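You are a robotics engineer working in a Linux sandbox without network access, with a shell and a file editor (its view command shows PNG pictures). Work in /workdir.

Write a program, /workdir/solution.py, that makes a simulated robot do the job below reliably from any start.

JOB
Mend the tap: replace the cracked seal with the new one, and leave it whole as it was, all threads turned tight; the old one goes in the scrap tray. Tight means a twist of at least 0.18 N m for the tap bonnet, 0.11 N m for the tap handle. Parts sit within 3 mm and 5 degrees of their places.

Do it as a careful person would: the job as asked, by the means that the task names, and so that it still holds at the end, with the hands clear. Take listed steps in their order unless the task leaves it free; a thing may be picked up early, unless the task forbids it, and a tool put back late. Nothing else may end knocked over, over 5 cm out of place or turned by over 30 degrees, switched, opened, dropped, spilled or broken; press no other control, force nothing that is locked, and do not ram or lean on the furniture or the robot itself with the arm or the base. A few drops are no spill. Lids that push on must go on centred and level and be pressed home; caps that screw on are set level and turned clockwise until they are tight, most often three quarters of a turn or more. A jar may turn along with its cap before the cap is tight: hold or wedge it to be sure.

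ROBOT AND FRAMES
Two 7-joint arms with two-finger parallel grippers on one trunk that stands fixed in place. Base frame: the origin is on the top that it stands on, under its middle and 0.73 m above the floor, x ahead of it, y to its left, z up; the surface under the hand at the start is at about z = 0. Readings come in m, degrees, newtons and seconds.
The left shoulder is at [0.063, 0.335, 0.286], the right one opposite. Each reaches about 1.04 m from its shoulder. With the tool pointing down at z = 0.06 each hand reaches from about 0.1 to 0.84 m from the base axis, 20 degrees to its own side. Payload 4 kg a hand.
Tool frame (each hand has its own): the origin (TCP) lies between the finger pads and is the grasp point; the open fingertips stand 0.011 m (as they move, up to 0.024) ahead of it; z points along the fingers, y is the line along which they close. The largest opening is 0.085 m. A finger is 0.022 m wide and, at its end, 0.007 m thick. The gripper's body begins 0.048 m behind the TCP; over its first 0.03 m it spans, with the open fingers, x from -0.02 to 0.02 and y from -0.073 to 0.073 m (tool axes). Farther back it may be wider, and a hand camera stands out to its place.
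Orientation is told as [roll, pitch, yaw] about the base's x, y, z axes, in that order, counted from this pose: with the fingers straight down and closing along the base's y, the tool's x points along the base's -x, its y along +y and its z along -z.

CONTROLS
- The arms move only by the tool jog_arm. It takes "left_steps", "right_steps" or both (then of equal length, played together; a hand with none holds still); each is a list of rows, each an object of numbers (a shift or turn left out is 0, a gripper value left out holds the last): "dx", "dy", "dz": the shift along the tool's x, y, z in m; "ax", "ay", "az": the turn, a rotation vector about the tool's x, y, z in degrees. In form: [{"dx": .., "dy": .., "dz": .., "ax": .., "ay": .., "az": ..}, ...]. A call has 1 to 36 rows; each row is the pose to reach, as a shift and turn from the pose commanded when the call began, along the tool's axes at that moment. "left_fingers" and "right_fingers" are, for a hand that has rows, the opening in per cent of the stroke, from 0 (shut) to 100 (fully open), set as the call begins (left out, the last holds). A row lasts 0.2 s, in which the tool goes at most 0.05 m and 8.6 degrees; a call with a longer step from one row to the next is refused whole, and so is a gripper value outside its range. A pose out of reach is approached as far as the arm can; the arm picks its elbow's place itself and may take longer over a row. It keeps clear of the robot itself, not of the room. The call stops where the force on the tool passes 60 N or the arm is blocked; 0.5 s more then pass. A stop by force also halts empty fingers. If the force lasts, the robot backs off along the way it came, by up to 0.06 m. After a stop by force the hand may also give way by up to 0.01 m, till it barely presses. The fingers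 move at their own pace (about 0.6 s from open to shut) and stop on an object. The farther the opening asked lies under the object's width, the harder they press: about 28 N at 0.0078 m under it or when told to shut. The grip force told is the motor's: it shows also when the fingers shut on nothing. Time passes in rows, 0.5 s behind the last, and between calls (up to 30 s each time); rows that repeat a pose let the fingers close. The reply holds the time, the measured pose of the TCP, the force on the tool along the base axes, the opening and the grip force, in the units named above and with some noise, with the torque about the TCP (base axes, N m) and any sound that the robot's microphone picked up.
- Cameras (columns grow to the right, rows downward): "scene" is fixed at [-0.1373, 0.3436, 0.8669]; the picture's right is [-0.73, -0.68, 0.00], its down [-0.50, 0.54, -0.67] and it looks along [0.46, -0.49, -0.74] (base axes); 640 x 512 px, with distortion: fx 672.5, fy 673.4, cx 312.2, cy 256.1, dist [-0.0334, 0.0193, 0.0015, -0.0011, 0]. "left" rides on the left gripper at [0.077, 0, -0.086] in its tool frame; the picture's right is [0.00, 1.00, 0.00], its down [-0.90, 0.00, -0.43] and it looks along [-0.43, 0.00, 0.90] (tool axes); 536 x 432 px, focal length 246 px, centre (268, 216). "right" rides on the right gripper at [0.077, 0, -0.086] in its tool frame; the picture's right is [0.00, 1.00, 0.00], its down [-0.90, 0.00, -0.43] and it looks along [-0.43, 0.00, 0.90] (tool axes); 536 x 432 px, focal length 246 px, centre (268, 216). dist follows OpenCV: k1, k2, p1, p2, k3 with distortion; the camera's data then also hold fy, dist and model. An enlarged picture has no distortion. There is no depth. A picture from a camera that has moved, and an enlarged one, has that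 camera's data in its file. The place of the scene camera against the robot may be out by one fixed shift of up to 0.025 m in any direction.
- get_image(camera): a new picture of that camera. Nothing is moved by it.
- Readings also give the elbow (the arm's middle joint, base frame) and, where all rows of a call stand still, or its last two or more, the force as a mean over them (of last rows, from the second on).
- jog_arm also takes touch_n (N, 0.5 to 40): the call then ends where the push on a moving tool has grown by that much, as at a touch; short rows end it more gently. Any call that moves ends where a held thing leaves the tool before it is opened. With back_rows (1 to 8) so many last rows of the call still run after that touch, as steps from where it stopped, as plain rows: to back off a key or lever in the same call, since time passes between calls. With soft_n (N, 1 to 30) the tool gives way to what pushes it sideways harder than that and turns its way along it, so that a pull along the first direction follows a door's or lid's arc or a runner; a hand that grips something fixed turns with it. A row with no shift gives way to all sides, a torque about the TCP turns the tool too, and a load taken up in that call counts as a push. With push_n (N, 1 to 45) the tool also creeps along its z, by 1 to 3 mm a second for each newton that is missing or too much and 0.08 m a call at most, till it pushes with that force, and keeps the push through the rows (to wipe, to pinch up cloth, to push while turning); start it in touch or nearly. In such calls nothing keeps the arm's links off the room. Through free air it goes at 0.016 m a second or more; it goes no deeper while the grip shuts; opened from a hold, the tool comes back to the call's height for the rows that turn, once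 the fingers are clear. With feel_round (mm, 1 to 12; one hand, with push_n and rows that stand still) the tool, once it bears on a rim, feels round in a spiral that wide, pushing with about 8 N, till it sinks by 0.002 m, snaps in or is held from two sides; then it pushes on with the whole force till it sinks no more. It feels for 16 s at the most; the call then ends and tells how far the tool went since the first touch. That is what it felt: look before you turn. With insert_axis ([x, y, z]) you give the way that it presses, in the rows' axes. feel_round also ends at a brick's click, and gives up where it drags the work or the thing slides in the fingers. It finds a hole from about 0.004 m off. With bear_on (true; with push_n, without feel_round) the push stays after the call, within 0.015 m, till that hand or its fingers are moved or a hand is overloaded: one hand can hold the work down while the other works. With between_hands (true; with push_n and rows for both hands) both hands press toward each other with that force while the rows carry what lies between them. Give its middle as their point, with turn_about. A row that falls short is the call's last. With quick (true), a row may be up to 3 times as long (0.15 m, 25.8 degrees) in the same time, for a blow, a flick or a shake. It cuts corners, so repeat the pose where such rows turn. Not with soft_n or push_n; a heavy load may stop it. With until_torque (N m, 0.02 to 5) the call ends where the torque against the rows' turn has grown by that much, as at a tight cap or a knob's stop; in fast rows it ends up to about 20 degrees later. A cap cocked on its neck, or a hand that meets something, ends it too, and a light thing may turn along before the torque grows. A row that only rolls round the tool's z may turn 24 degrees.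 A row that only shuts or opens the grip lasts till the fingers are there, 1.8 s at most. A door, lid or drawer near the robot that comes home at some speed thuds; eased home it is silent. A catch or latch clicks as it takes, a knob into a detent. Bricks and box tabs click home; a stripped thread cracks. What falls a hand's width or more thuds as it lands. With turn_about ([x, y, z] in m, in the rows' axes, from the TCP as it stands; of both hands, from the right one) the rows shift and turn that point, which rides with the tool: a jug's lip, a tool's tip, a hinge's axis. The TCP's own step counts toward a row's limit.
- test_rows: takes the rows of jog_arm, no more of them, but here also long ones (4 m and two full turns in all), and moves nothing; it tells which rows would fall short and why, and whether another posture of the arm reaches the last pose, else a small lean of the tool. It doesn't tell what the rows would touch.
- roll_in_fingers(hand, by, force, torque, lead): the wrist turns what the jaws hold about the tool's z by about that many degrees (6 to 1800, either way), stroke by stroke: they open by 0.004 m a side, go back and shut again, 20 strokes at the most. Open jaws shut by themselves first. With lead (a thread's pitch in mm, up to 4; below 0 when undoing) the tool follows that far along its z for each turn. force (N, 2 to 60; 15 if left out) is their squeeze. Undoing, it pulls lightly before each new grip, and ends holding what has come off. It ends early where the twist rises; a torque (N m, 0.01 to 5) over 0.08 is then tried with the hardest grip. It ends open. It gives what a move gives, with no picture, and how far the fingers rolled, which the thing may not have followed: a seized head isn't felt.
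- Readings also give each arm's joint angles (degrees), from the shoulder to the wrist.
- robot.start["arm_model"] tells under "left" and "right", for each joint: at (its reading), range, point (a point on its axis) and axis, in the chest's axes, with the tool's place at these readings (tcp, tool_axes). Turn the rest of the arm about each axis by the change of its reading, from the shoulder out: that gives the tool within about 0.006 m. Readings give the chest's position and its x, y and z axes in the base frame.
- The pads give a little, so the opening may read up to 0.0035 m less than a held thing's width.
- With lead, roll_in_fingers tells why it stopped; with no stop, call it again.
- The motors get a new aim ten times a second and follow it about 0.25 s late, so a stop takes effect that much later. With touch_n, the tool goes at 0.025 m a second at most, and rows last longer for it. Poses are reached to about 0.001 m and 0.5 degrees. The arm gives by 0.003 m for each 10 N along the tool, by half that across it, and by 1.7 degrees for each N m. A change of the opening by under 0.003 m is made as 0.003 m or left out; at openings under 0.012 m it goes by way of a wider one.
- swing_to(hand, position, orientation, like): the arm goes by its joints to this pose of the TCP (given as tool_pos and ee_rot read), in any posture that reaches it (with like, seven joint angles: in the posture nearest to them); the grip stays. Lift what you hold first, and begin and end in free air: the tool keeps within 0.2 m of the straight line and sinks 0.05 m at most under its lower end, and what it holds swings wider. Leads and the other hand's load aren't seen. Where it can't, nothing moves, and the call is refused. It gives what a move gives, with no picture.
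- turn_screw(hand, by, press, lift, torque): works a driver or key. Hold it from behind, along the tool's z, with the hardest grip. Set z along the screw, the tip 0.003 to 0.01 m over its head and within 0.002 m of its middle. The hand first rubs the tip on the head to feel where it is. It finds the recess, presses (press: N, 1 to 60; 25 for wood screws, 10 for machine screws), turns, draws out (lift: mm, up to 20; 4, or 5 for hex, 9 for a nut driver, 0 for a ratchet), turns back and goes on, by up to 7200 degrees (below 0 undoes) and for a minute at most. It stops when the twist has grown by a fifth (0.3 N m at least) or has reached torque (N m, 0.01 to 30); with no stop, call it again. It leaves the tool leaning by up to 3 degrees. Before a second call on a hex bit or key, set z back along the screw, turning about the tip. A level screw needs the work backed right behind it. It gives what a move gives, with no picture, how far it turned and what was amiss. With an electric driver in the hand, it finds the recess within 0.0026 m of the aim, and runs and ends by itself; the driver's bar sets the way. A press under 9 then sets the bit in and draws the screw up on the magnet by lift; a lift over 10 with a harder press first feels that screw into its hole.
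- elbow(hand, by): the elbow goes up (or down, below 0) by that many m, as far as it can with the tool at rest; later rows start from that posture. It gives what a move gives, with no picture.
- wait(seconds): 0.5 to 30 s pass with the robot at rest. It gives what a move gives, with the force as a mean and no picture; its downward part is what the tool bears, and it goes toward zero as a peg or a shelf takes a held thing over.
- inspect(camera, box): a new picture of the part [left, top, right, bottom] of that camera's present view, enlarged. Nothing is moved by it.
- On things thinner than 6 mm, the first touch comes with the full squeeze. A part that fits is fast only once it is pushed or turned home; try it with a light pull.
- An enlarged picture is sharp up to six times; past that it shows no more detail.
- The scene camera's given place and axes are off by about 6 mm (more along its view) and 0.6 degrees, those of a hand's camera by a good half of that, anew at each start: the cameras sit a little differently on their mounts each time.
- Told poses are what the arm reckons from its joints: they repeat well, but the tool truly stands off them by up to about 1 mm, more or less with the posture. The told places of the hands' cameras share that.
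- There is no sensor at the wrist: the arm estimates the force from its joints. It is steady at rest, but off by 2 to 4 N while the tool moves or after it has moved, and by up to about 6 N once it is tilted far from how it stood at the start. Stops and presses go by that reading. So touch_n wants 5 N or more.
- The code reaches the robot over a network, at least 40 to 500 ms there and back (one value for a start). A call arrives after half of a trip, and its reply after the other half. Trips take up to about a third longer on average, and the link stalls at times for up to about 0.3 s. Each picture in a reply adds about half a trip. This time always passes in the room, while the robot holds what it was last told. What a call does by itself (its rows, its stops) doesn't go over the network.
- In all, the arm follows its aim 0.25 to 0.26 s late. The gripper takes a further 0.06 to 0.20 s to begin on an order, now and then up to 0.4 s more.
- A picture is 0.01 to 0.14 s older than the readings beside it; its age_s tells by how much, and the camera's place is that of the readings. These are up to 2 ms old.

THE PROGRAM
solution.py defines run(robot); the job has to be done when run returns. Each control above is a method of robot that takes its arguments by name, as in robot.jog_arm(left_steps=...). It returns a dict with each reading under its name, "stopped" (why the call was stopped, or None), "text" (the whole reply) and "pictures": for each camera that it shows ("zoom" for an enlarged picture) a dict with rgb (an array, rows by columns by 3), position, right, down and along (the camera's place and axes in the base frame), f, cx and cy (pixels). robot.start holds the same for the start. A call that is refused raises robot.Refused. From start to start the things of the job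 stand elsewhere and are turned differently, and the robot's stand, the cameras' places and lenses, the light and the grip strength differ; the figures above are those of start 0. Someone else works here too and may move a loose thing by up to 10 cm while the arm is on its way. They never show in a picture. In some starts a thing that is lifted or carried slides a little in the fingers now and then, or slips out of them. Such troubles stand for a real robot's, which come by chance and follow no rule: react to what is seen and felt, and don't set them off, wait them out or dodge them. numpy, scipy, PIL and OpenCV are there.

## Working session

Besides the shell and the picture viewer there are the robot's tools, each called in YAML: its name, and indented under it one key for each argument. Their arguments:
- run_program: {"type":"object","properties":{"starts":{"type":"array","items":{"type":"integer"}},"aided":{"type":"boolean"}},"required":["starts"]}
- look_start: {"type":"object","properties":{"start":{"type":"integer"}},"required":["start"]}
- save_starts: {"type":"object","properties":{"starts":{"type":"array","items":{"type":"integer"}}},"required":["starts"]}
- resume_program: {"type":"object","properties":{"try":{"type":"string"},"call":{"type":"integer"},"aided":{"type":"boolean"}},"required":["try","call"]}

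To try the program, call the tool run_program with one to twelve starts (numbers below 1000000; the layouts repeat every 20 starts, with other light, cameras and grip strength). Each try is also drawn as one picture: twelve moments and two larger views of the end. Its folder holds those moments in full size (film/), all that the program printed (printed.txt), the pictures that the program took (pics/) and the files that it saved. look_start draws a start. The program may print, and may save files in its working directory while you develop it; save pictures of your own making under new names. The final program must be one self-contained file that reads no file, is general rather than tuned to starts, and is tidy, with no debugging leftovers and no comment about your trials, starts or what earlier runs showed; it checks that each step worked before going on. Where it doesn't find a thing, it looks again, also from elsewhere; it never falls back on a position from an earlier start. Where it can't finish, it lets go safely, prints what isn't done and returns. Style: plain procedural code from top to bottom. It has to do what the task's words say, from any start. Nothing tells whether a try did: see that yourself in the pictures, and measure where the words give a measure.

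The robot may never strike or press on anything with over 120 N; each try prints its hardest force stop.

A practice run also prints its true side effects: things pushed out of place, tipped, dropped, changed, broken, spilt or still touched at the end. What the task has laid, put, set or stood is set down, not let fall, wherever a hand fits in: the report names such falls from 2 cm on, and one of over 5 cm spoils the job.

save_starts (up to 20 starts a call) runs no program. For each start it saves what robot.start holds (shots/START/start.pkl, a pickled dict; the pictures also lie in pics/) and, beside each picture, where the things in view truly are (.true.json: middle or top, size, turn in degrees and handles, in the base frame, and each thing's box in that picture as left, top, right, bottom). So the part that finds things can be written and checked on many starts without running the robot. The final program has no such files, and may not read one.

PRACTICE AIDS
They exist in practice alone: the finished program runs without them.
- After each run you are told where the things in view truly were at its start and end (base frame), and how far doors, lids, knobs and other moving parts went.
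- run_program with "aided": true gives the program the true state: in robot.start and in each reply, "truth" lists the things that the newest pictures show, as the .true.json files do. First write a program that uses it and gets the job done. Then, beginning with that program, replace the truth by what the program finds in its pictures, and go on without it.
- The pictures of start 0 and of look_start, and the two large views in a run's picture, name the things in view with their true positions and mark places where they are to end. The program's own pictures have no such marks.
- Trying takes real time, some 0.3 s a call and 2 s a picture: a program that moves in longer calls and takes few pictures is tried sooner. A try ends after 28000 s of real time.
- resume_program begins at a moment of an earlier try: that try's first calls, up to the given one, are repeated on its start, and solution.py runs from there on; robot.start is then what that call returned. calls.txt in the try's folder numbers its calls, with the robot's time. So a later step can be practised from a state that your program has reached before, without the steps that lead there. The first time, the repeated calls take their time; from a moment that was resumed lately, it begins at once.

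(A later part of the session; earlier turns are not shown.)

```bash
cd /workdir/w && cat v_plan.py && cat d_hooks.py
```

```text
# ---------------------------------------------------------------- the table seen from above

def behind_arms(eye):
    """The cells that the arms' bases hide from this place."""
    out, hidden = (CELLS - eye)[..., :2], False
    for side in SIDE.values():
        base = (SHOULDER * [1, side, 1] - eye)[:2]
        share = np.clip(out @ base / ((out * out).sum(2) + 1e-9), 0, 1)
        hidden |= np.linalg.norm(out * share[..., None] - base, axis=2) < 0.048 + 0.07 * eye[2] * (1 - share)
    return hidden


def plan_view(pic, z=0.0):
    """The picture laid onto the table's cells, as log colours against the table's own, and the cells seen."""
    points = CELLS + z * UP
    uv = project(pic, points)
    ray = unit(points - pic['position']) @ pic['tool'][1]
    beside_gap = abs(ray[..., 1]) > pic['opening'] / 0.3 - 0.03
    behind_hand = (ray[..., 0] < -0.57 * ray[..., 2]) & beside_gap | (ray[..., 0] < -1.4 * ray[..., 2])
    seen = in_picture(pic, uv) & ~behind_hand & ~behind_arms(pic['position'])
    colour = np.log(sample(cv2.GaussianBlur(pic['rgb'].astype(np.float32), (0, 0), 0.7), uv) + 12)
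    return colour - np.median(colour[seen & WORK_AREA], axis=0), seen


def blobs(mask, least_area):
    """Masks of the connected patches of at least that area, the largest first."""
    count, labels, stats, _ = cv2.connectedComponentsWithStats(mask.astype(np.uint8))
    areas = stats[:, cv2.CC_STAT_AREA] * CELL ** 2
    return [labels == k for k in np.argsort(-areas) if k > 0 and areas[k] >= least_area]


def disc(radius):
    size = 2 * int(round(radius / CELL)) + 1
    return cv2.getStructuringElement(cv2.MORPH_ELLIPSE, (size, size))


def grown(mask, radius):
    return cv2.dilate(mask.astype(np.uint8), disc(radius)) > 0


def shrunk(mask, radius):
    return cv2.erode(mask.astype(np.uint8), disc(radius)) > 0


def hull(mask):
    filled = np.zeros(mask.shape, np.uint8)
    return cv2.fillConvexPoly(filled, cv2.convexHull(cv2.findNonZero(mask.astype(np.uint8))), 1) > 0


def distances(place):
    return np.hypot(CELLS[..., 0] - place[0], CELLS[..., 1] - place[1])


def round_cells(place, radius):
    return distances(place) < radius


def box_cells(place, x0, x1, half_y):
    """The cells under a box, given in the axes of a place (x, y, heading)."""
    local = (CELLS - [place[0], place[1], 0]) @ turned(place[2] * UP)
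    return (local[..., 0] > x0) & (local[..., 0] < x1) & (abs(local[..., 1]) < half_y)


def leaflet_cells(pic):
    colour, seen = plan_view(pic)
    pale = seen & (colour[..., 2] - colour[..., 0] > 0.2) & (colour[..., 1] > 0.2) & (CELLS[..., 0] > 0.15)
    found = blobs(grown(shrunk(pale, 0.004), 0.012), 0.012)
    return hull(found[0]) if found else np.zeros(seen.shape, bool)


def leaflet_heights(cells):
    """A safe bound on the height of the leaflet, which leans back from its straight foot on the robot's side."""
    depths = [CELLS @ [np.cos(angle), np.sin(angle), 0] for angle in np.radians(np.arange(-30, 31, 2))]
    depth = max((d - d[cells].min(initial=1) for d in depths), key=lambda d: (d[cells] < 0.015).sum())
    return np.clip(3.5 * depth, 0.01, 0.27) * cells


def red_cells(pic, z):
    """The red cells at that height, and the cells seen."""
    colour, seen = plan_view(pic, z)
    return seen & (colour[..., 0] - colour[..., 1] > 0.22), seen


def spot_tray(pic):
    """Place (x, y, heading) of the red tray, or None."""
    for blob in blobs(red_cells(pic, 0.025)[0], 0.004):
        (x, y), sides, angle = cv2.minAreaRect(CELLS[blob][:, :2].astype(np.float32))
        if abs(max(sides) - 0.132) < 0.016 and abs(min(sides) - 0.102) < 0.016:
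            return np.array([x, y, np.radians(angle if sides[0] > sides[1] else angle + 90)])
    return None


def spot_blue(pic, printed):
    """Middle of the bluest seal-sized patch that is no print on the leaflet, or None."""
    colour, seen = plan_view(pic, 0.008)
    blue = colour[..., 2] - colour[..., 1]
    found = [b for b in blobs(seen & WORK_AREA & ~printed & ~ROBOT_CELLS & (blue > 0.48), 6e-5) if b.sum() * CELL ** 2 < 9e-4]
    return CELLS[max(found, key=lambda b: blue[b].max())].mean(0) + 0.0055 * UP if found else None


def plate_edges(place):
    """The top edges of the tap's base plate; the place is that of the tap's upright axis."""
    front, back, side, z = -0.0206, 0.1002, 0.0701, 0.0047
    edges = [line((front, -0.025, z), (front, -0.065, z), 8), line((front, 0.065, z), (front, 0.025, z), 8),
             line((-0.015, -side, z), (0.095, -side, z), 18), line((0.095, side, z), (-0.015, side, z), 18),
             line((back, -0.066, z), (back, -0.048, z), 5), line((back, 0.048, z), (back, 0.066, z), 5)]
    (points, tangents), turn = joined(edges), turned(place[2] * UP)
    return points @ turn.T + [place[0], place[1], 0], tangents @ turn.T


def fit_plate(pic, place, reaches):
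    match = 0.0
    for reach in reaches:
        place, match = fit_edges(pic, lambda p: in_pixels(pic, *plate_edges(p)), place, place,
                                 np.array([0.01, 0.01, 0.1]), reach)
    return place, match


def spot_tap(pic, printed):
    """Place (x, y, heading) of the tap, from its grey plate and the handle over it, or None."""
    colour, seen = plan_view(pic, 0.005)
    grey = seen & WORK_AREA & ~printed & ~ROBOT_CELLS & (colour[..., 2] - colour[..., 0] > 0.38)
    share = cv2.filter2D(grey.astype(np.float32), -1, disc(0.06) / disc(0.06).sum())
    if share.max() < 0.4:
        return None
    middle = CELLS[share > 0.9 * share.max()].mean(0)
    trials = []
    for heading in np.radians(np.arange(-180, 180, 5)):
        place = np.r_[middle[:2] - 0.04 * np.array([np.cos(heading), np.sin(heading)]), heading]
        shift, score = best_shift(pic, *plate_edges(place), grid(0.003, 0.03, 0.03, 0), 1.5)
        place[:2] += shift[:2]
        handle = outline(pic, HANDLE, np.r_[place[:2], HANDLE['seat']], UP)
        trials.append((score + best_shift(pic, *handle, grid(0.002, 0.004, 0.004, 0), 1.5)[1], place))
    place, match = fit_plate(pic, max(trials, key=lambda t: t[0])[1], (3, 2))
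    return place if match > 0.55 else None


def clutter_cells(pic):
    """Cells that show something other than bare table, and the cells seen."""
    colour, seen = plan_view(pic)
    smooth = cv2.medianBlur(colour, 5)
    odd = (smooth[..., 2] - smooth[..., 0] > 0.24) | (abs(smooth[..., 0] - smooth[..., 1]) > 0.2) | (smooth[..., 0] < -0.55)
    slope = np.hypot(*np.gradient(smooth[..., 0] + 0.5 * (smooth[..., 0] - smooth[..., 2])))
    return (odd | (slope > 0.045)) & shrunk(seen, 0.006), shrunk(seen, 0.006)


def far_edge(pics):
    """How far ahead the table ends, as seen in these pictures; the wall stands behind it."""
    views = [plan_view(pic) for pic in pics]
    bare = sum((seen & (abs(colour).max(2) < 0.5)).sum(1) for colour, seen in views)
    share = bare / np.maximum(sum(seen.sum(1) for _, seen in views), 50)
    return CELLS[(share < 0.25) & (CELLS[:, 0, 0] > 0.5), 0, 0].min(initial=CELLS[-1, 0, 0])


def behind_parts(pic, parts):
    """The cells that these parts (part, centre, axis) hide in a picture."""
    cells = np.zeros(CELLS.shape[:2], bool)
    for part, centre, axis in parts:
        for k in np.linspace(-0.4, 0.4, 5):
            ray = centre + k * part['height'] * axis - pic['position']
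            stretch = (0.01 - pic['position'][2]) / ray[2]
            cells |= round_cells(pic['position'] + stretch * ray, stretch * part['width'] / 2 + 0.005)
    return cells


def novelty(pics, earlier, known):
    """For each cell, how much it looks like a small thing that is neither in the earlier pictures nor a known part."""
    total, views = 0.0, 0.0
    for pic in pics:
        alike = min(earlier, key=lambda old: np.linalg.norm(old['position'] - pic['position']))
        (now, seen), (before, seen_before) = plan_view(pic, 0.01), plan_view(alike, 0.01)
        change = np.maximum(cv2.erode(before, disc(0.002)) - now, now - cv2.dilate(before, disc(0.002))).max(2)
        seen &= seen_before & ~behind_parts(pic, known)
        total, views = total + np.clip(change / 0.4, 0, 1) * seen, views + seen
    mean = (total / np.maximum(views, 1.5)).astype(np.float32)
    near, around = (cv2.filter2D(mean, -1, disc(radius) / disc(radius).sum()) for radius in (0.012, 0.045))
    return near - around


def peaks(worth, count, apart):
    """The places of the highest values on the map, at least that far apart."""
    worth, places = worth.copy(), []
    for _ in range(count):
        places.append(CELLS[np.unravel_index(worth.argmax(), worth.shape)].copy())
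        worth[round_cells(places[-1], apart)] = -np.inf
    return places




# ---------------------------------------------------------------- DEV HOOKS
import pickle as _pk, time as _tm, traceback as _tb, sys as _sys
_log = open('log.txt', 'w'); _D = dict(n=0, truth=None, calls=0, pic=None, fit=None)
def _f(v, k=1, d=1): return np.round(np.asarray(v, float) * k, d).tolist()
def _say(*a):
    print('%6.1f #%d' % (state['readings'].get('t', 0) if 'readings' in state else 0, _D['calls']), *a, file=_log); _log.flush()
_NAMES = {'handle': 'tap handle', 'bonnet': 'tap bonnet'}
def _true(name):
    for t in _D['truth'] or []:
        if t['name'] == _NAMES.get(name, name): return t
class _Robot:
    def __init__(s, r): s.r = r; s.Refused = r.Refused; s.start = r.start
    def __getattr__(s, k):
        def call(**kw):
            try: r = getattr(s.r, k)(**kw)
            except Exception as e: _say('REFUSED', k, e); raise
            finally: _D['calls'] += 1
            if k in ('inspect', 'get_image'): _D['truth'] = r.get('truth')
            if k == 'test_rows' and 'fall short' in r['text']: _say('  test', r['text'][:130])
            if k in ('elbow', 'swing_to'): _say('  ', k, kw['hand'], _f(r[kw['hand'] + '_elbow'], 1, 2), _f(r[kw['hand'] + '_tool_pos'], 1000), r[kw['hand'] + '_joint angles'], r['stopped'] or '')
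            if k == 'jog_arm':
                h = 'left' if 'left_steps' in kw else 'right'
                extra = [l for l in r['text'].split('\n') if not l.startswith(('left', 'right', 'head', 'chest', 't:', 'stopped', 'hardest', 'stops so'))]
                _say('  jog', h[0], next(f.name[:9] for f in _tb.extract_stack()[::-1] if f.name not in ('call','jog','glide','<genexpr>','go','g')), len(kw[h + '_steps']), _f(r[h + '_tool_pos'], 1000), r[h + '_ee_rot'], 'F', r[h + '_ft_force'], 'Tz', r[h + '_ft_torque'][2], 'w', _f(r[h + '_width'], 1000), r[h + '_finger_force'], 'el', _f(r[h + '_elbow'][2], 1, 2), (r['stopped'] or '')[:400], extra or '')
                if extra or (r['stopped'] and 'changed by as much' not in r['stopped'] and 'torque grew' not in r['stopped']): print('%.0f' % r['t'], (r['stopped'] or '')[:100], str(extra)[:100])
            return r
        return call
def _plain(pic): return {k: (_plain(v) if k == 'as told' else v) for k, v in pic.items() if isinstance(k, str)}
def _keep(tag, pic, **more):
    _D['n'] += 1; name = '%03d_%s' % (_D['n'], tag.replace(' ', '_'))
    d = _plain(pic); d.update(truth=_D['truth'], **more)
    _pk.dump(d, open(name + '.pkl', 'wb')); return name
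def _wrap(name, after=None):
    f = globals()[name]
    def g(*a, **k):
        if not after: _say(name, [x['name'] if isinstance(x, dict) else x for x in a if isinstance(x, str) or isinstance(x, dict) and 'name' in x])
        before = state.get('held'); r = f(*a, **k)
        if after: after(r, before, *a, **k)
        return r
    globals()[name] = g
def _err(name, c):
    t = _true(name); return (_f(c - t['centre'], 1000), 'tilt', t.get('tilt')) if t else None
def _a_close(r, b, hand, *a): _D['pic'] = r
def _a_wide(r, b, hand): _say('wide', _keep('wide_' + hand, r))
def _a_mount(r, b, pic): _say('cal', 'match %.2f' % r[1], _f(r[0], 1000), _keep('cal', pic))
def _a_near(r, b, pic, part, guesses, radius, leeway=0):
    _say('see', part['name'], 'match %.2f' % r[2], _f(r[0], 1000), _f(r[1], 1, 2), 'moved', _f(r[0] - guesses[0][0], 1000), 'err', _err(part['name'], r[0]), _keep('see_' + part['name'], pic, part=part['name'], guess=(guesses, radius, leeway), fit=r))
def _a_stud(r, b, pic, part, centre, rise):
    _say('stud', part['name'], 'match %.2f' % r[2], 'over seat', _f(r[0] - centre, 1000), 'err', _err(part['name'], r[0]), _keep('stud_' + part['name'], pic, part=part['name'], guess=(centre, rise), fit=r))
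def _a_held(r, b, pic, part, centre, axis):
    _say('held', part['name'], 'match %.2f' % r[2], _f(r[0], 1000), _f(np.degrees(r[1][:2])), 'was', _f(centre, 1000), _f(np.degrees(axis[:2])), 'err', _err(part['name'], pic['tool'][0] + pic['tool'][1] @ r[0]), _keep('held_' + part['name'], pic, part=part['name'], guess=(centre, axis), fit=r))
def _a_study(r, b, hand): _dump('world.pkl'); _say('tap', hand, _f(world['tap'][:2], 1000), _f(np.degrees(world['tap'][2])), _keep('tap_' + hand, _D['pic']))
def _a_first(r, b, options): _say('plan', r[0], _f(r[1][:3], 1000, 0), _f(r[1][3:]), 'cost %.1f' % min(o[0] for o in options if o[2][-1] is r[1]))
def _dump(name): _pk.dump(dict(world, **{'first views': [_plain(p) for p in world['first views']]}), open(name, 'wb'))
def _a_survey(r, b): _say('survey', _f(world['tap'], 1, 3), _f(world['tray'], 1, 3), _f(world['parts']['new seal'][1], 1, 3), 'wall', world['wall']); _dump('world.pkl')
def _a_twist(r, b, hand): _say('twist', r)
def _a_tray(r, b, hand, place): _say('in_tray', r, _f(place, 1000))
def _a_peaks(r, b, worth, count, apart): _say('peaks', [(_f(p[:2], 1000, 0), round(float(worth[distances(p) < 0.001].max()), 2)) for p in r])
for _n, _a in (('close_view', _a_close), ('wide_view', _a_wide), ('fit_mount', _a_mount), ('find_near', _a_near), ('find_on_stud', _a_stud), ('find_in_fingers', _a_held), ('study_tap', _a_study), ('first_in_reach', _a_first), ('survey', _a_survey), ('in_tray', _a_tray), ('twist_at_rest', _a_twist), ('peaks', _a_peaks)): _wrap(_n, _a)
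for _n in ('unscrew', 'put_aside', 'pick_up', 'put_on_stud', 'screw_on', 'scrap', 'slip_on', 'look_for', 'identify', 'check_seated', 'free_the_hand', 'find_tray', 'drag_clear'): _wrap(_n)
_print = print
def print(*a, **k):
    if 'file' not in k and a and str(a[0]).startswith(('Setback', 'Not done', 'The tap')): _say('>>>', *a)
    _print(*a, **k)
_attempt = attempt
def attempt(step, *a):
    if 'first views' in world:
        _pk.dump((dict(world, **{'first views': [_plain(p) for p in world['first views']]}), {k: ({h: _plain(c) for h, c in v.items()} if k == 'camera' else v) for k, v in state.items() if k != 'robot'}), open('ck_%d.pkl' % _D['calls'], 'wb'))
    _say('STEP', [x['name'] for x in a])
    return _attempt(step, *a)
def _restore(robot, path):
    w, s = _pk.load(open(path, 'rb')); named = {p['name']: p for p in PARTS}
    world.update(w); state.update(s, robot=_Robot(robot)); _D['calls'] = int(path.split('ck_')[1][:-4])
    if 'wall' not in w or w['clutter'].shape != CELLS.shape[:2]:
        pics, parts = w['first views'], w['parts']; world['leaflet'] = leaflet_heights(leaflet_cells(pics[0]) | leaflet_cells(pics[2])); world['wall'] = far_edge(pics)
        world['parts'] = {p[0]['name']: p for p in w['first places']}; map_clutter(pics); state['failed'] = []
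    if world['leaflet'].dtype == bool: world['leaflet'] = leaflet_heights(world['leaflet'])
    world['first places'] = [(named[p['name']], c, a) for p, c, a in w['first places']]
    world['parts'] = {n: (named[n], c, a) for n, (_, c, a) in w['parts'].items()}
def _rest(k):
    steps = [(take_off, HANDLE), (take_off, BONNET), (scrap, OLD_SEAL), (slip_on, NEW_SEAL), (put_back, BONNET), (put_back, HANDLE)][k:]
    while steps and attempt(*steps[0]): steps.pop(0)
    print('The tap: steps left', len(steps)); withdraw()
_run = run
def run(robot):
    try: _run(_Robot(robot))
    except Exception: _say(_tb.format_exc()); print(_tb.format_exc()[-700:])
    _say('tap', _f(world.get('tap', [0]), 1000))
    _log.close()
def _resume(robot, path):
    _restore(robot, path); state['readings'] = state['robot'].wait(seconds=0.5); state['aim'] = {k: measured(k) for k in SIDE}
```

```bash
cd /workdir/w && sed -n 1,350p p_job.py
```

```text
# ---------------------------------------------------------------- finding things

def overlook(hand, y, lean):
    """A picture down on the table from high above; more lean looks nearer to the robot."""
    pose = np.array([0.39 - 0.0016 * lean, y, 0.42 - 0.0015 * lean, 0, lean, easy_yaw(hand, (0.36, y)) / 3])
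    start = state['aim'][hand]
    waypoints = route(hand, pose) if world else [raised(start, max(0, 0.38 - start[2])), pose]
    glide(hand, path_by([start, *waypoints]) + [pose], None if state['held'] else 0.06)
    return wide_view(hand)


def views():
    """Rounds of four pictures that cover the table, each round from other places."""
    for middle in (0.05, -0.04, 0.14):
        yield [overlook(hand, middle + 0.2 * SIDE[hand], lean) for lean in (24, 0) for hand in working_hand_first()]


def views_behind():
    """Two pictures of the table round the trunk and behind the arms' bases, which hide it from the front."""
    pics = []
    for hand in working_hand_first():
        work_with(hand)
        travel(hand, np.array([0.2, 0.1 * SIDE[hand], 0.38, 0, 24, 0]), 0.06)
        pics.append(wide_view(hand))
    return pics


def survey():
    """Map the table with both hand cameras."""
    tap = tray = seal = None
    for pics in views():
        leaflet = leaflet_cells(pics[0]) | leaflet_cells(pics[2])
        for pic in pics:
            printed = leaflet_cells(pic) | leaflet
            tap = spot_tap(pic, printed) if tap is None else tap
            tray = spot_tray(pic) if tray is None else tray
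            seal = spot_blue(pic, printed) if seal is None else seal
        if tap is not None and tray is not None and seal is not None:
            world.update({'tap': tap, 'tray': tray, 'leaflet': leaflet_heights(leaflet), 'wall': far_edge(pics),
                          'last seen': {}, 'thread hand': 'right' if tap[1] > 0 else 'left'})
            world['parts'] = {part['name']: (part, on_stud(part['seat']), UP) for part in PARTS}
            world['parts']['new seal'] = (NEW_SEAL, seal, UP)
            world['first views'], world['first places'] = pics, list(world['parts'].values())
            map_clutter(pics)
            return
    raise Setback('the tap, the scrap tray or the new seal is not to be seen')


def map_clutter(pics):
    """Mark what stands on the table besides the things that are known by name; the larger, the higher."""
    cells = [clutter_cells(pic) for pic in pics]
    looks = sum(seen for _, seen in cells)
    odd = 2 * sum(grown(odd, 0.008) & seen for odd, seen in cells) > looks
    world['clutter'] = np.zeros(odd.shape)
    for blob in blobs(odd & ~grown(height_map() > 0, 0.016), 0.0006):
        area = hull(blob).sum() * CELL ** 2
        world['clutter'][hull(blob) if area < 0.015 else blob] = 0.034 if area < 0.012 else 0.06
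    world['clutter'][looks == 0] = 0.034


def study_tap(hand):
    """Take the tap's exact place, as this arm reckons it."""
    x, y, heading = world['tap']
    for yaw in (0, 60, -60):
        hover([hand], (x, y), 0.27, np.degrees(heading) + yaw, 0.05)
        pic = close_view(hand, np.array([x + 0.04 * np.cos(heading), y + 0.04 * np.sin(heading), 0]), 0.1)
        trials = [world['tap'] + [0, 0, turn] for turn in np.radians(np.arange(-6, 7, 1.5))]
        shifts = [best_shift(pic, *plate_edges(place), grid(0.001, 0.012, 0.012, 0), 2) for place in trials]
        best = int(np.argmax([score for _, score in shifts]))
        place, match = fit_plate(pic, trials[best] + shifts[best][0], (4, 2, 2))
        if match > 0.5:
            world['tap'] = place
            world['parts'].update({part['name']: (part, on_stud(part['seat']), UP) for part in PARTS[:3]})
            return
    raise Setback('there is no clear picture of the tap')


def find_tray():
    for pics in views():
        for pic in pics:
            if (tray := spot_tray(pic)) is not None:
                world['tray'] = tray
                return
    raise Setback('the scrap tray is not to be seen')


def resting_fits(pic, part, place):
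    """The best fit near a place for each way that a part can rest, and the best of them propped up on something."""
    floor = height_map()[round_cells(place, 0.01)].min()
    floor *= floor < 0.006
    fits = [find_near(pic, part, [(np.r_[place[:2], floor + resting_height(part, axis)], axis) for axis in axes], 0.03)
            for axes in resting_axes(part)]
    best = max(fits, key=lambda fit: fit[2])
    propped = find_near(pic, part, [best[:2]], 0.003, leeway=0.005)
    return [fit for fit in fits + [propped] * bool(propped[2] > best[2] + 0.1) if fit[2] > 0.45]


def identify(part, place, yaw):
    """Look closely at a place from three sides; True if they agree that the part rests there, whichever way up."""
    pics, fits = [], []
    for turn in (0, 60, 120):
        try:
            hand = hover(SIDE, place, 0.13, (yaw + turn) * SIDE[state['hand']], 0.06, leans=(0, -25, 25))
        except Setback:
            park(state['hand'])
            return False
        pics.append(view_of(hand, part, place * [1, 1, 0] + 0.015 * UP, 0.03))
        fits += [fit for fit in resting_fits(pics[-1], part, place)
                 if all(np.linalg.norm(fit[0] - other) > 0.012 for _, other, _ in world['parts'].values())]
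        if not fits:
            return False
    matches = [np.mean([find_near(pic, part, [fit[:2]], 0.001)[2] for pic in pics]) for fit in fits]
    if max(matches) < 0.53:
        return False
    centre, axis, _ = fits[np.argmax(matches)]
    world['parts'][part['name']] = (part, centre, np.sign(axis[2]) * UP if abs(axis[2]) > 0.995 else axis)
    return True


def seen_on_stud(part, least_match):
    hand = hover([world['thread hand']], world['tap'], max(0.16, part['seat'] + 0.08), 0, 0.05)
    return height_on_stud(hand, part, STUD_TOP + part['height'] / 2 - part['seat'], least_match) is not None


def look_for(part):
    """Find a part that has fallen or been moved: on the stud, or wherever the table looks different."""
    last = world['last seen'].get(part['name'], world['tap'])
    near_stud = np.linalg.norm(last[:2] - world['tap'][:2]) < 0.05
    if near_stud and seen_on_stud(part, 0.7):
        return
    for yaw, pics in zip((0, 30, -30), views()):
        world['tray'] = next((tray for tray in map(spot_tray, pics) if tray is not None), world['tray'])
        known = list(world['parts'].values()) + world['first places']
        open_table = (world['leaflet'] < 0.06) & ~ROBOT_CELLS & (CELLS[..., 0] < world['wall'])
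        worth = novelty(pics + views_behind(), world['first views'], known) * open_table
        places = peaks(worth / (1 + distances(last) / 0.3), 4, 0.03) + [last]
        blue = [spot_blue(pic, world['leaflet'] > 0) for pic in pics[:2] if part is NEW_SEAL]
        if any(identify(part, place, yaw) for place in blue + places if place is not None):
            return
    if not seen_on_stud(part, 0.55):
        raise Setback(f"the {part['name']} is not to be found")


def free_spots(hands):
    """Bare places on the table near the tap that these hands get at with ease, the best first."""
    bare = (height_map() == 0) & WORK_AREA & (CELLS[..., 0] < world['wall'])
    room = cv2.distanceTransform(bare.astype(np.uint8), cv2.DIST_L2, 5) * CELL
    worth = 6 * np.minimum(room, 0.085) - distances(world['tap']) - 3 * np.maximum(0, 0.16 - CELLS[..., 0])
    for hand in SIDE:
        out = distances(SHOULDER * [1, SIDE[hand], 1])
        worth -= 5 * np.maximum(0, abs(out - 0.46) - 0.16 if hand in hands else 0.19 - out)
    return peaks(np.where(room > 0.035, worth, -np.inf), 6, 0.05)


# ---------------------------------------------------------------- taking and setting down

def on_stud(height):
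    return np.r_[world['tap'][:2], height]


def is_on_stud(part):
    known = world['parts'].get(part['name'])
    return known is not None and same_place(known[1], world['tap']) and known[1][2] > 0.07


def open_for(part):
    return part['width'] + 0.013


def shut_on(hand, part):
    set_fingers(hand, part['shut'])
    if reading(hand, 'finger_force') < 1.5 or abs(reading(hand, 'width') - part['width'] + 0.001) > 0.0035:
        set_fingers(hand, open_for(part))
        world['parts'].pop(part['name'], None)
        raise Setback(f"the {part['name']} is not between the fingers")


def note_held(hand, part, centre, axis):
    pose = measured(hand)
    axes = axes_of(pose)
    state['held'] = (part, ((centre - pose[:3]) @ axes) * [1, 0, 1], in_tool(part, axis, pose))
    del world['parts'][part['name']]


def held_centre(pose):
    return pose[:3] + axes_of(pose) @ state['held'][1]


def release(hand, axis=UP):
    part, centre = state['held'][0], held_centre(measured(hand))
    state['held'], world['parts'][part['name']] = None, (part, centre, axis)
    world['last seen'][part['name']] = centre
    set_fingers(hand, open_for(part))


def in_tool(part, axis, pose):
    """A part's axis in the tool's axes; of a seal's two ends, the one toward the hand counts as its top."""
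    axis = axis @ axes_of(pose)
    return -axis if axis[2] > 0 and not part['turns'] else axis


def righting_lean(axis):
    """The lean that brings a held part upright, from its axis in the tool's axes."""
    return np.degrees(np.arctan2(axis[0], -axis[2]))


def over_floor(pose, floor):
    """The pose, raised where needed to keep the fingertips off the floor."""
    lean = np.radians(pose[4])
    return raised(pose, max(0, floor + 0.024 * np.cos(lean) + 0.011 * abs(np.sin(lean)) - pose[2]))


def grasp_pose(part, centre, axis, yaw, lean=0.0):
    pose = np.r_[centre + part['grip'] * axis, 0, lean, yaw]
    pose[:3] -= part['depth'] * axes_of(pose)[:, 2]
    return over_floor(pose, max(0, centre[2] - resting_height(part, axis)) + 0.0022)


def carry_pose(centre, yaw, tipped=0.0):
    """The pose that has the held part's centre there, and its axis upright or tipped by so many degrees."""
    _, offset, axis = state['held']
    pose = np.array([0, 0, 0, 0, righting_lean(axis) + tipped, yaw])
    pose[:3] = centre - axes_of(pose) @ offset
    return pose


def yaws_for(axis):
    """The yaws that put the line of the jaws across a part's axis."""
    heading = np.degrees(np.arctan2(axis[1], axis[0]))
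    return YAWS if abs(axis[2]) > 0.99 else [yaw for yaw in (heading - 180, heading, heading + 180) if abs(yaw) < 165]


def failures(hand, pose):
    """How often a pose like this one was out of reach or gave no hold."""
    return sum(hand == other and all(abs(pose - tried) < [0.03, 0.03, 0.015, 90, 15, 20])
               for other, tried in state['failed'])


def grips(part, centre, axis, tops):
    """The ways to take a part, as (cost, hand, pose, the lean that would then bring it upright)."""
    poses = [grasp_pose(part, centre, axis, yaw, lean) for yaw in yaws_for(axis) for lean in LEANS]
    return [(awkwardness(hand, pose, open_for(part), tops) + 70 * failures(hand, pose), hand, pose,
             righting_lean(in_tool(part, axis, pose))) for hand in SIDE for pose in poses]


def can_lean(lean):
    return LEANS[0] - 3 < lean < LEANS[-1] + 5


def detour(lean):
    """The cost of first setting down a part that is held so: upright if the hand can lean that far, else lying."""
    return 15 + (lean / 22) ** 2 if can_lean(lean) else 60 if can_lean(lean + 90) or can_lean(lean - 90) else np.inf


def clear_of_stud(part, height):
    """How far a part with its centre at this height has to rise to be well above the stud."""
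    return STUD_TOP + 0.012 + part['height'] / 2 - height


def reach_round(part, onward):
    """Bring an open hand round a part and give the hand, or None if there is no room for the fingers."""
    _, centre, axis = world['parts'][part['name']]
    options = [(cost + min(onward(hand, lean), detour(lean)), hand, [backed(pose, 0.05), pose])
               for cost, hand, pose, lean in grips(part, centre, axis, obstacles(centre)) if cost < np.inf]
    if not any(option[0] < np.inf for option in options):
        return None
    hand, pose = first_in_reach(options)
    state['failed'].append((hand, pose))
    travel(hand, backed(pose, 0.05), open_for(part))
    for radius in (0.012, 0.004):
        centre, axis = see_part(hand, part, centre, axis, radius)
        pose = grasp_pose(part, centre, axis, min(yaws_for(axis), key=lambda yaw: abs(yaw - pose[5])), pose[4])
        go(hand, backed(pose, (pose - state['aim'][hand])[:3] @ axes_of(pose)[:, 2]))
        if not feel_to(hand, pose) and not is_at(hand, pose):
            free_the_hand()
            return None
    return hand


def press_on(part, top):
    """Set the shut fingertips on this point of a part's top; gives the hand."""
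    tops = obstacles(world['parts'][part['name']][1])
    poses = [over_floor(backed(np.r_[top, 0, lean, yaw], 0.024), top[2] - 0.002) for yaw in YAWS for lean in LEANS[:-2]]
    hand, pose = first_in_reach([(awkwardness(hand, pose, 0, tops), hand, [backed(pose, 0.05), pose])
                                 for hand in SIDE for pose in poses])
    travel(hand, backed(pose, 0.05), 0)
    feel_to(hand, backed(pose, -0.003), force=6, pace=0.003)
    return hand


def drag_clear(part):
    """Draw a part that is hemmed in out into the open: a lying handle by its foot, else under the fingertips."""
    _, centre, axis = world['parts'][part['name']]
    crowd = cv2.GaussianBlur((height_map(centre) > 0.006).astype(np.float32), (0, 0), 0.02 / CELL)
    if is_on_stud(part) or crowd[round_cells(centre, 0.003)].max() < 0.02:
        return
    goal = peaks(np.where(round_cells(centre, 0.035), -crowd, -np.inf), 1, 0)[0]
    way = np.r_[(goal - centre)[:2], 0, 0, 0, 0]
    if part is HANDLE and abs(axis[2]) < 0.5 and (hand := reach_round(HANDLE_FOOT, lambda hand, lean: 0)):
        shut_on(hand, HANDLE_FOOT)
        feel_to(hand, state['aim'][hand] + way)
    else:
        hand = press_on(part, centre + 0.1 * way[:3] + resting_height(part, -axis) * UP)
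        jog(hand, straight(state['aim'][hand], state['aim'][hand] + way, 0.003), bound=True, push_n=7)
    del world['parts'][part['name']]
    world['last seen'][part['name']] = goal


def pick_up(part, onward):
    """Take a part that is not screwed on; onward(hand, lean) is the cost of going on with it so. Gives the hand."""
    world['last seen'][part['name']] = world['parts'][part['name']][1]
    hand = reach_round(part, onward)
    if not hand:
        drag_clear(part)
        raise Setback(f"the fingers do not get round the {part['name']}")
    (_, centre, axis), pose = world['parts'][part['name']], state['aim'][hand]
    away = raised(pose, clear_of_stud(part, centre[2])) if is_on_stud(part) else backed(pose, 0.04)
    shut_on(hand, part)
    note_held(hand, part, centre, axis)
    if not feel_to(hand, away, force=12):
        release(hand, axis)
        raise Setback(f"the {part['name']} does not come away")
    state['failed'].pop()
    return hand


def fetch(part, onward):
    """Get a part into a hand that can go on with it, by way of the table where it has to be righted or passed on."""
    for _ in range(5):
        hand = unscrew(part) if part['turns'] and is_on_stud(part) else pick_up(part, onward)
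        see_held(hand)
        if onward(hand, righting_lean(state['held'][2])) < 15:
            return hand
        put_aside(hand, min(SIDE, key=lambda other: onward(other, 0)))
    raise Setback(f"there is no good hold on the {part['name']}")


def bring_over(hand, centre, lift, yaw, tipped=0.0):
    """Carry the held part to that much above a place, minding how it sits in the fingers."""
    travel(hand, raised(carry_pose(centre, yaw, tipped), lift))
    for _ in range(3):
        as_thought = see_held(hand)
        if not can_lean(righting_lean(state['held'][2]) + tipped):
            raise Setback('the part has swung too far in the fingers')
        go(hand, raised(carry_pose(centre, yaw, tipped), lift))
        if as_thought:
            break


def lower_to(hand, pose, force=6):
```

```bash
cd /workdir/w && sed -n 351,700p p_job.py
```

```text
    """Lower the held part till it bears on something; gives how far over the pose. A seal is too soft to be felt."""
    feel_to(hand, raised(pose, -0.005 if state['held'][0]['turns'] else -0.001), force, pace=0.003)
    return measured(hand)[2] - pose[2]


def set_down(hand, centre, yaw, tipped, floor):
    """Lower the held part to a floor, let go and see it rest there; gives its centre."""
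    part = state['held'][0]
    pose = over_floor(carry_pose(centre, yaw, tipped), floor)
    axis = axes_of(pose) @ state['held'][2]
    if lower_to(hand, pose) > 0.003:
        world['clutter'][round_cells(centre, 0.01)] = 0.01
        raise Setback(f"the {part['name']} does not get down to its place")
    release(hand, axis)
    go(hand, raised(state['aim'][hand], 0.05))
    axis = max(sum(resting_axes(part), []), key=lambda rest: rest @ axis if part['turns'] else abs(rest @ axis))
    return see_part(hand, part, np.r_[centre[:2], floor + resting_height(part, axis)], axis, 0.008)[0]


def put_aside(hand, next_hand):
    """Stand the held part on a bare place of the table, or else lay it so that the next grip can right it."""
    (part, _, held_axis), tops, options = state['held'], obstacles(), []
    lean = righting_lean(held_axis)
    tipped = 0 if can_lean(lean) else -90 * np.sign(lean)
    for rank, spot in enumerate(free_spots({hand, next_hand})):
        for yaw in YAWS:
            axis = axes_of([0, 0, 0, 0, lean + tipped, yaw]) @ held_axis
            centre = spot + resting_height(part, axis) * UP
            pose = over_floor(carry_pose(centre, yaw, tipped), 0)
            cost = rank + awkwardness(hand, pose, open_for(part), tops)
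            if tipped and cost < np.inf:
                cost += min(grip[0] + detour(grip[3]) for grip in grips(part, centre, axis, tops))
            options.append((cost, hand, [raised(pose, 0.04), pose]))
    _, pose = first_in_reach(options)
    centre = np.r_[held_centre(pose)[:2], resting_height(part, axes_of(pose) @ held_axis)]
    bring_over(hand, centre, 0.04, pose[5], tipped)
    set_down(hand, centre, pose[5], tipped, 0.0)


# ---------------------------------------------------------------- the stud and its threads

def stud_pose(part, height, yaw):
    return grasp_pose(part, on_stud(height), UP, yaw)


def stroke_yaws(hand, part):
    """The least and the greatest yaw of a stroke of the wrist on the tap."""
    tops, options = obstacles(world['tap']), []
    for low in range(-150, 151 - STROKE, 10):
        sweep = [stud_pose(part, part['seat'], low + turn) for turn in range(0, STROKE + 1, 30)]
        cost = max(awkwardness(hand, pose, open_for(part), tops) for pose in sweep)
        options.append((cost, hand, [raised(sweep[0], 0.07)] + sweep))
    high = first_in_reach(options)[1][5]
    return high - STROKE, high


def centre_on_stud(hand):
    """Shut jaws centre themselves on a part on the stud, which tells the axis's place along their line."""
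    pose = measured(hand)
    across = axes_of(pose)[:2, 1]
    world['tap'][:2] += 0.6 * across * ((pose[:2] - world['tap'][:2]) @ across)


def stroke(hand, start, end, pull=0.0, opening=None, rate=24, **options):
    """Turn the tool on the stud's axis from one pose to the other, and pull upward if asked; True unless stopped."""
    path = [state['aim'][hand], start] + straight(start, end, turn=rate) + [raised(end, pull)] * 2 * (pull > 0)
    return jog(hand, path, opening, bound=True, **options)


def unscrew(part):
    """Turn a part off its thread stroke by stroke, with a light pull after each, and lift it off; gives the hand."""
    hand = world['thread hand']
    low, high = stroke_yaws(hand, part)
    height, lead = world['parts'][part['name']][1][2], part['pitch'] * STROKE / 360
    travel(hand, raised(stud_pose(part, height, low), max(clear_of_stud(part, height), 0.045)), open_for(part))
    if not feel_to(hand, stud_pose(part, height, low)):
        raise Setback(f"the fingers do not get round the {part['name']}")
    for _ in range((part['turns'] + 3) * 360 // STROKE):
        shut_on(hand, part)
        centre_on_stud(hand)
        end = stud_pose(part, height + lead, high)
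        stroke(hand, stud_pose(part, height, low), end, pull=0.003)
        height = min(height + lead, part['seat'] + part['turns'] * part['pitch'] + 0.002)
        if measured(hand)[2] > end[2] + 0.0018:
            note_held(hand, part, on_stud(height + 0.0025), UP)
            if feel_to(hand, raised(state['aim'][hand], clear_of_stud(part, height + 0.003)), force=12):
                return hand
            state['held'] = None
        else:
            centre_on_stud(hand)
        world['parts'][part['name']] = (part, on_stud(height), UP)
        stroke(hand, stud_pose(part, height, high), stud_pose(part, height, low), opening=open_for(part))
    raise Setback(f"the {part['name']} does not come off its thread")


def feel_for_stud(hand, pose):
    """Feel round with a part that bears on the stud's top till it sinks; gives how far over the pose it then is."""
    jog(hand, [state['aim'][hand]] * 2, bound=True, push_n=8, feel_round=4)
    short = measured(hand)[2] - pose[2]
    if abs(short) < 0.003:
        world['tap'][:2] = held_centre(measured(hand))[:2]
    return short


def put_on_stud(part, yaws):
    """Fetch a part and lower it over the stud, to its seat or to the start of its thread; gives the hand."""
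    centre = on_stud(part['seat'] + part['turns'] * part['pitch'])
    lift = clear_of_stud(part, centre[2])

    def onward(hand, lean):
        fit = hand == world['thread hand'] and abs(lean) < (12 if part['turns'] else 22)
        return (lean / 10) ** 2 if fit else np.inf

    hand = fetch(part, onward)
    tops, poses = obstacles(centre), [carry_pose(centre, yaw) for yaw in yaws]
    options = [(awkwardness(hand, pose, open_for(part), tops), hand, [raised(pose, lift), pose]) for pose in poses]
    yaw = first_in_reach(options)[1][5]
    for _ in range(4):
        bring_over(hand, centre, lift, yaw)
        pose = carry_pose(centre, yaw)
        short = lower_to(hand, pose)
        if 0.003 < short < lift - 0.02:
            short = lower_to(hand, pose, 12)
        if short > 0.003 and part['turns']:
            short = feel_for_stud(hand, pose)
        if abs(short) < 0.003:
            return hand
        go(hand, raised(pose, lift))
    raise Setback(f"the {part['name']} does not go onto the stud")


def twist_at_rest(hand):
    state['readings'] = state['robot'].wait(seconds=0.5)
    return reading(hand, 'ft_torque')[2]


def tighten(hand, part, yaw):
    """Turn on a little at a time; True if letting go then takes the twist of a tight thread off the wrist.

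    The torque reading drifts while the arm moves, and slipping pads carry less between the bonnet's ribs.
    """
    for turn in (50, 9, 9, 9, 9, 9, 9):
        shut_on(hand, part)
        stroke(hand, stud_pose(part, part['seat'], yaw), stud_pose(part, part['seat'], yaw - turn), rate=5)
        held, yaw = twist_at_rest(hand), yaw - turn
        set_fingers(hand, open_for(part))
        if held - twist_at_rest(hand) > TIGHT:
            return True
    return False


def screw_on(hand, low, high):
    """Screw the held part down from the start of its thread: all its turns, and on till it has twice proved tight."""
    part = state['held'][0]
    lead, rest = part['pitch'] * STROKE / 360, held_centre(measured(hand))[2] - 0.0005
    jog(hand, [carry_pose(on_stud(rest - lead * k / 16), high - STROKE * k / 16) for k in range(17)], bound=True)
    release(hand)
    to_go, proofs = 360 * part['turns'] - STROKE, 0
    go(hand, stud_pose(part, part['seat'] + part['pitch'] * to_go / 360, low))
    for _ in range((part['turns'] + 4) * 360 // STROKE):
        height = part['seat'] + part['pitch'] * max(to_go, 0) / 360
        stroke(hand, stud_pose(part, height, measured(hand)[5]), stud_pose(part, height, high), opening=open_for(part))
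        if to_go > 15:
            shut_on(hand, part)
            centre_on_stud(hand)
            end = stud_pose(part, max(height - lead, part['seat']), low)
            if stroke(hand, stud_pose(part, height, high), end, rate=20, until_torque=0.33):
                centre_on_stud(hand)
            to_go -= high - measured(hand)[5]
        elif tighten(hand, part, high):
            proofs += 1
            if proofs == 2:
                return
    raise Setback(f"the {part['name']} does not get tight")


def check_seated(hand, part):
    """Lift the open hand and see that the part sits at its proper height."""
    go(hand, raised(state['aim'][hand], 0.055))
    for turn in (0, -45 * np.sign(state['aim'][hand][5] or 1)):
        go(hand, state['aim'][hand] + [0, 0, 0, 0, 0, turn])
        height = height_on_stud(hand, part, 0.008, 0.55)
        if height is not None and height < 0.0025:
            return
    if height is None:
        del world['parts'][part['name']]
    raise Setback(f"the {part['name']} is not at its seat")


# ---------------------------------------------------------------- the steps of the job

def get_ready():
    """Map the table roughly, find the cameras' true places, and map it again with them."""
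    state['mount'] = {hand: np.zeros(6) for hand in SIDE}
    survey()
    for hand in SIDE:
        calibrate(hand)
    park('right')
    survey()
    world['first views'] += views_behind()
    map_clutter(world['first views'])
    study_tap(world['thread hand'])


def take_off(part):
    if is_on_stud(part):
        hand = unscrew(part)
        put_aside(hand, hand)


def in_tray(hand, place):
    """Whether the tray's red floor is seen all round this place."""
    ring = round_cells(place, 0.032) & ~round_cells(place, 0.02)
    red, seen = red_cells(wide_view(hand), TRAY_FLOOR)
    return red[ring].sum() > 0.7 * max(seen[ring].sum(), 0.4 * ring.sum())


def lies_in_tray(part):
    known, floor = world['parts'].get(part['name']), box_cells(world['tray'], -0.06, 0.06, 0.045)
    return known is not None and known[1][2] < 0.02 and floor[round_cells(known[1], 0.004)].all()


def lay_in_tray(hand, part):
    """Set the held part down in or near the tray's middle, wherever the tray now stands."""
    for looks in range(3):
        middle, tops, options = np.r_[world['tray'][:2], TRAY_FLOOR + part['height'] / 2], obstacles(), []
        for shift in grid(0.015, 0.015, 0.015, 0):
            for tipped in (0, 10, -10, 20, -20):
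                poses = [over_floor(carry_pose(middle + shift, yaw, tipped), TRAY_FLOOR) for yaw in YAWS]
                options += [(awkwardness(hand, pose, open_for(part), tops) + abs(tipped) / 5 + 600 * np.linalg.norm(shift),
                             hand, [raised(pose, 0.08), pose]) for pose in poses if can_lean(pose[4])]
        _, pose = first_in_reach(options)
        centre, tipped = np.r_[held_centre(pose)[:2], middle[2]], pose[4] - righting_lean(state['held'][2])
        bring_over(hand, centre, 0.08, pose[5], tipped)
        if in_tray(hand, centre) or looks == 2:
            break
        find_tray()
    if not in_tray(hand, set_down(hand, centre, pose[5], tipped, TRAY_FLOOR)):
        find_tray()
        if not lies_in_tray(part):
            raise Setback(f"the {part['name']} lies beside the scrap tray")


def tray_strain(hand, lean):
    """How awkward it is for a hand that leans so to get into the tray, and how often it has fallen short there."""
    tried = sum(hand == other and np.linalg.norm(pose[:2] - world['tray'][:2]) < 0.04 for other, pose in state['failed'])
    return min(strain(hand, np.r_[world['tray'][:2], 0.03, 0, lean, yaw]) for yaw in YAWS) + min(tried / 2, 8)


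def scrap(part):
    strains = {hand: np.array([tray_strain(hand, lean) for lean in LEANS]) for hand in SIDE}

    def onward(hand, lean):
        tipped = abs(np.array(LEANS) - lean)
        return min((strains[hand] + tipped / 5)[tipped < 22]) if can_lean(lean) else np.inf

    try:
        hand = fetch(part, onward)
    except Setback:
        if not lies_in_tray(part):
            raise
    else:
        lay_in_tray(hand, part)


def slip_on(part):
    hand = put_on_stud(part, YAWS)
    release(hand)
    check_seated(hand, part)


def put_back(part):
    low, high = stroke_yaws(world['thread hand'], part)
    hand = put_on_stud(part, [high])
    screw_on(hand, low, high)
    check_seated(hand, part)


def free_the_hand():
    """Take the working hand up and out of things, and set down what it holds, to be looked at afresh."""
    hand = state['hand']
    if not state['held'] and reading(hand, 'finger_force') > 1.5:
        set_fingers(hand, reading(hand, 'width') + 0.013)
    by = np.clip(0.25 - state['aim'][hand][2], 0, 0.06)
    feel_to(hand, (raised if state['held'] else backed)(state['aim'][hand], by), force=15)
    if state['held']:
        part = state['held'][0]
        feel_to(hand, off_other_arm(hand, state['aim'][hand]), force=15)
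        see_held(hand)
        put_aside(hand, hand)
        del world['parts'][part['name']]


def attempt(step, *parts):
    """Do a step; after a setback find its part again and start it over. True if it got done."""
    for setbacks in range(10):
        try:
            for part in parts:
                if setbacks:
                    free_the_hand()
                if setbacks > 1:
                    park(state['hand'])
                if part['name'] not in world['parts']:
                    look_for(part)
            step(*parts)
            return True
        except (Setback, state['robot'].Refused) as problem:
            print(f'Setback: {problem}.')
    return False


def withdraw():
    free_the_hand()
    for hand in working_hand_first():
        park(hand)


def run(robot):
    world.clear()
    state.update(robot=robot, readings=robot.wait(seconds=0.5), held=None, hand='right', camera={}, failed=[])
    state['aim'] = {hand: measured(hand) for hand in SIDE}
    steps = [('find the things', get_ready), ('take off the handle', take_off, HANDLE),
             ('take off the bonnet', take_off, BONNET), ('scrap the cracked seal', scrap, OLD_SEAL),
             ('fit the new seal', slip_on, NEW_SEAL), ('screw on the bonnet', put_back, BONNET),
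             ('screw on the handle', put_back, HANDLE)]
    undone, blocked = [], False
    for name, step, *parts in steps:
        if blocked or not attempt(step, *parts):
            undone.append(name)
            # A cracked seal that has rolled out of reach is no reason to leave the tap in pieces.
            blocked = blocked or step is not scrap or state['held'] or is_on_stud(OLD_SEAL)
    print('Not done: ' + ', '.join(undone) + '.' if undone else 'The tap is mended.')
    for _ in range(3 * bool(world)):
        try:
            withdraw()
            break
        except (Setback, robot.Refused) as problem:
            print(f'Setback while withdrawing: {problem}.')
```

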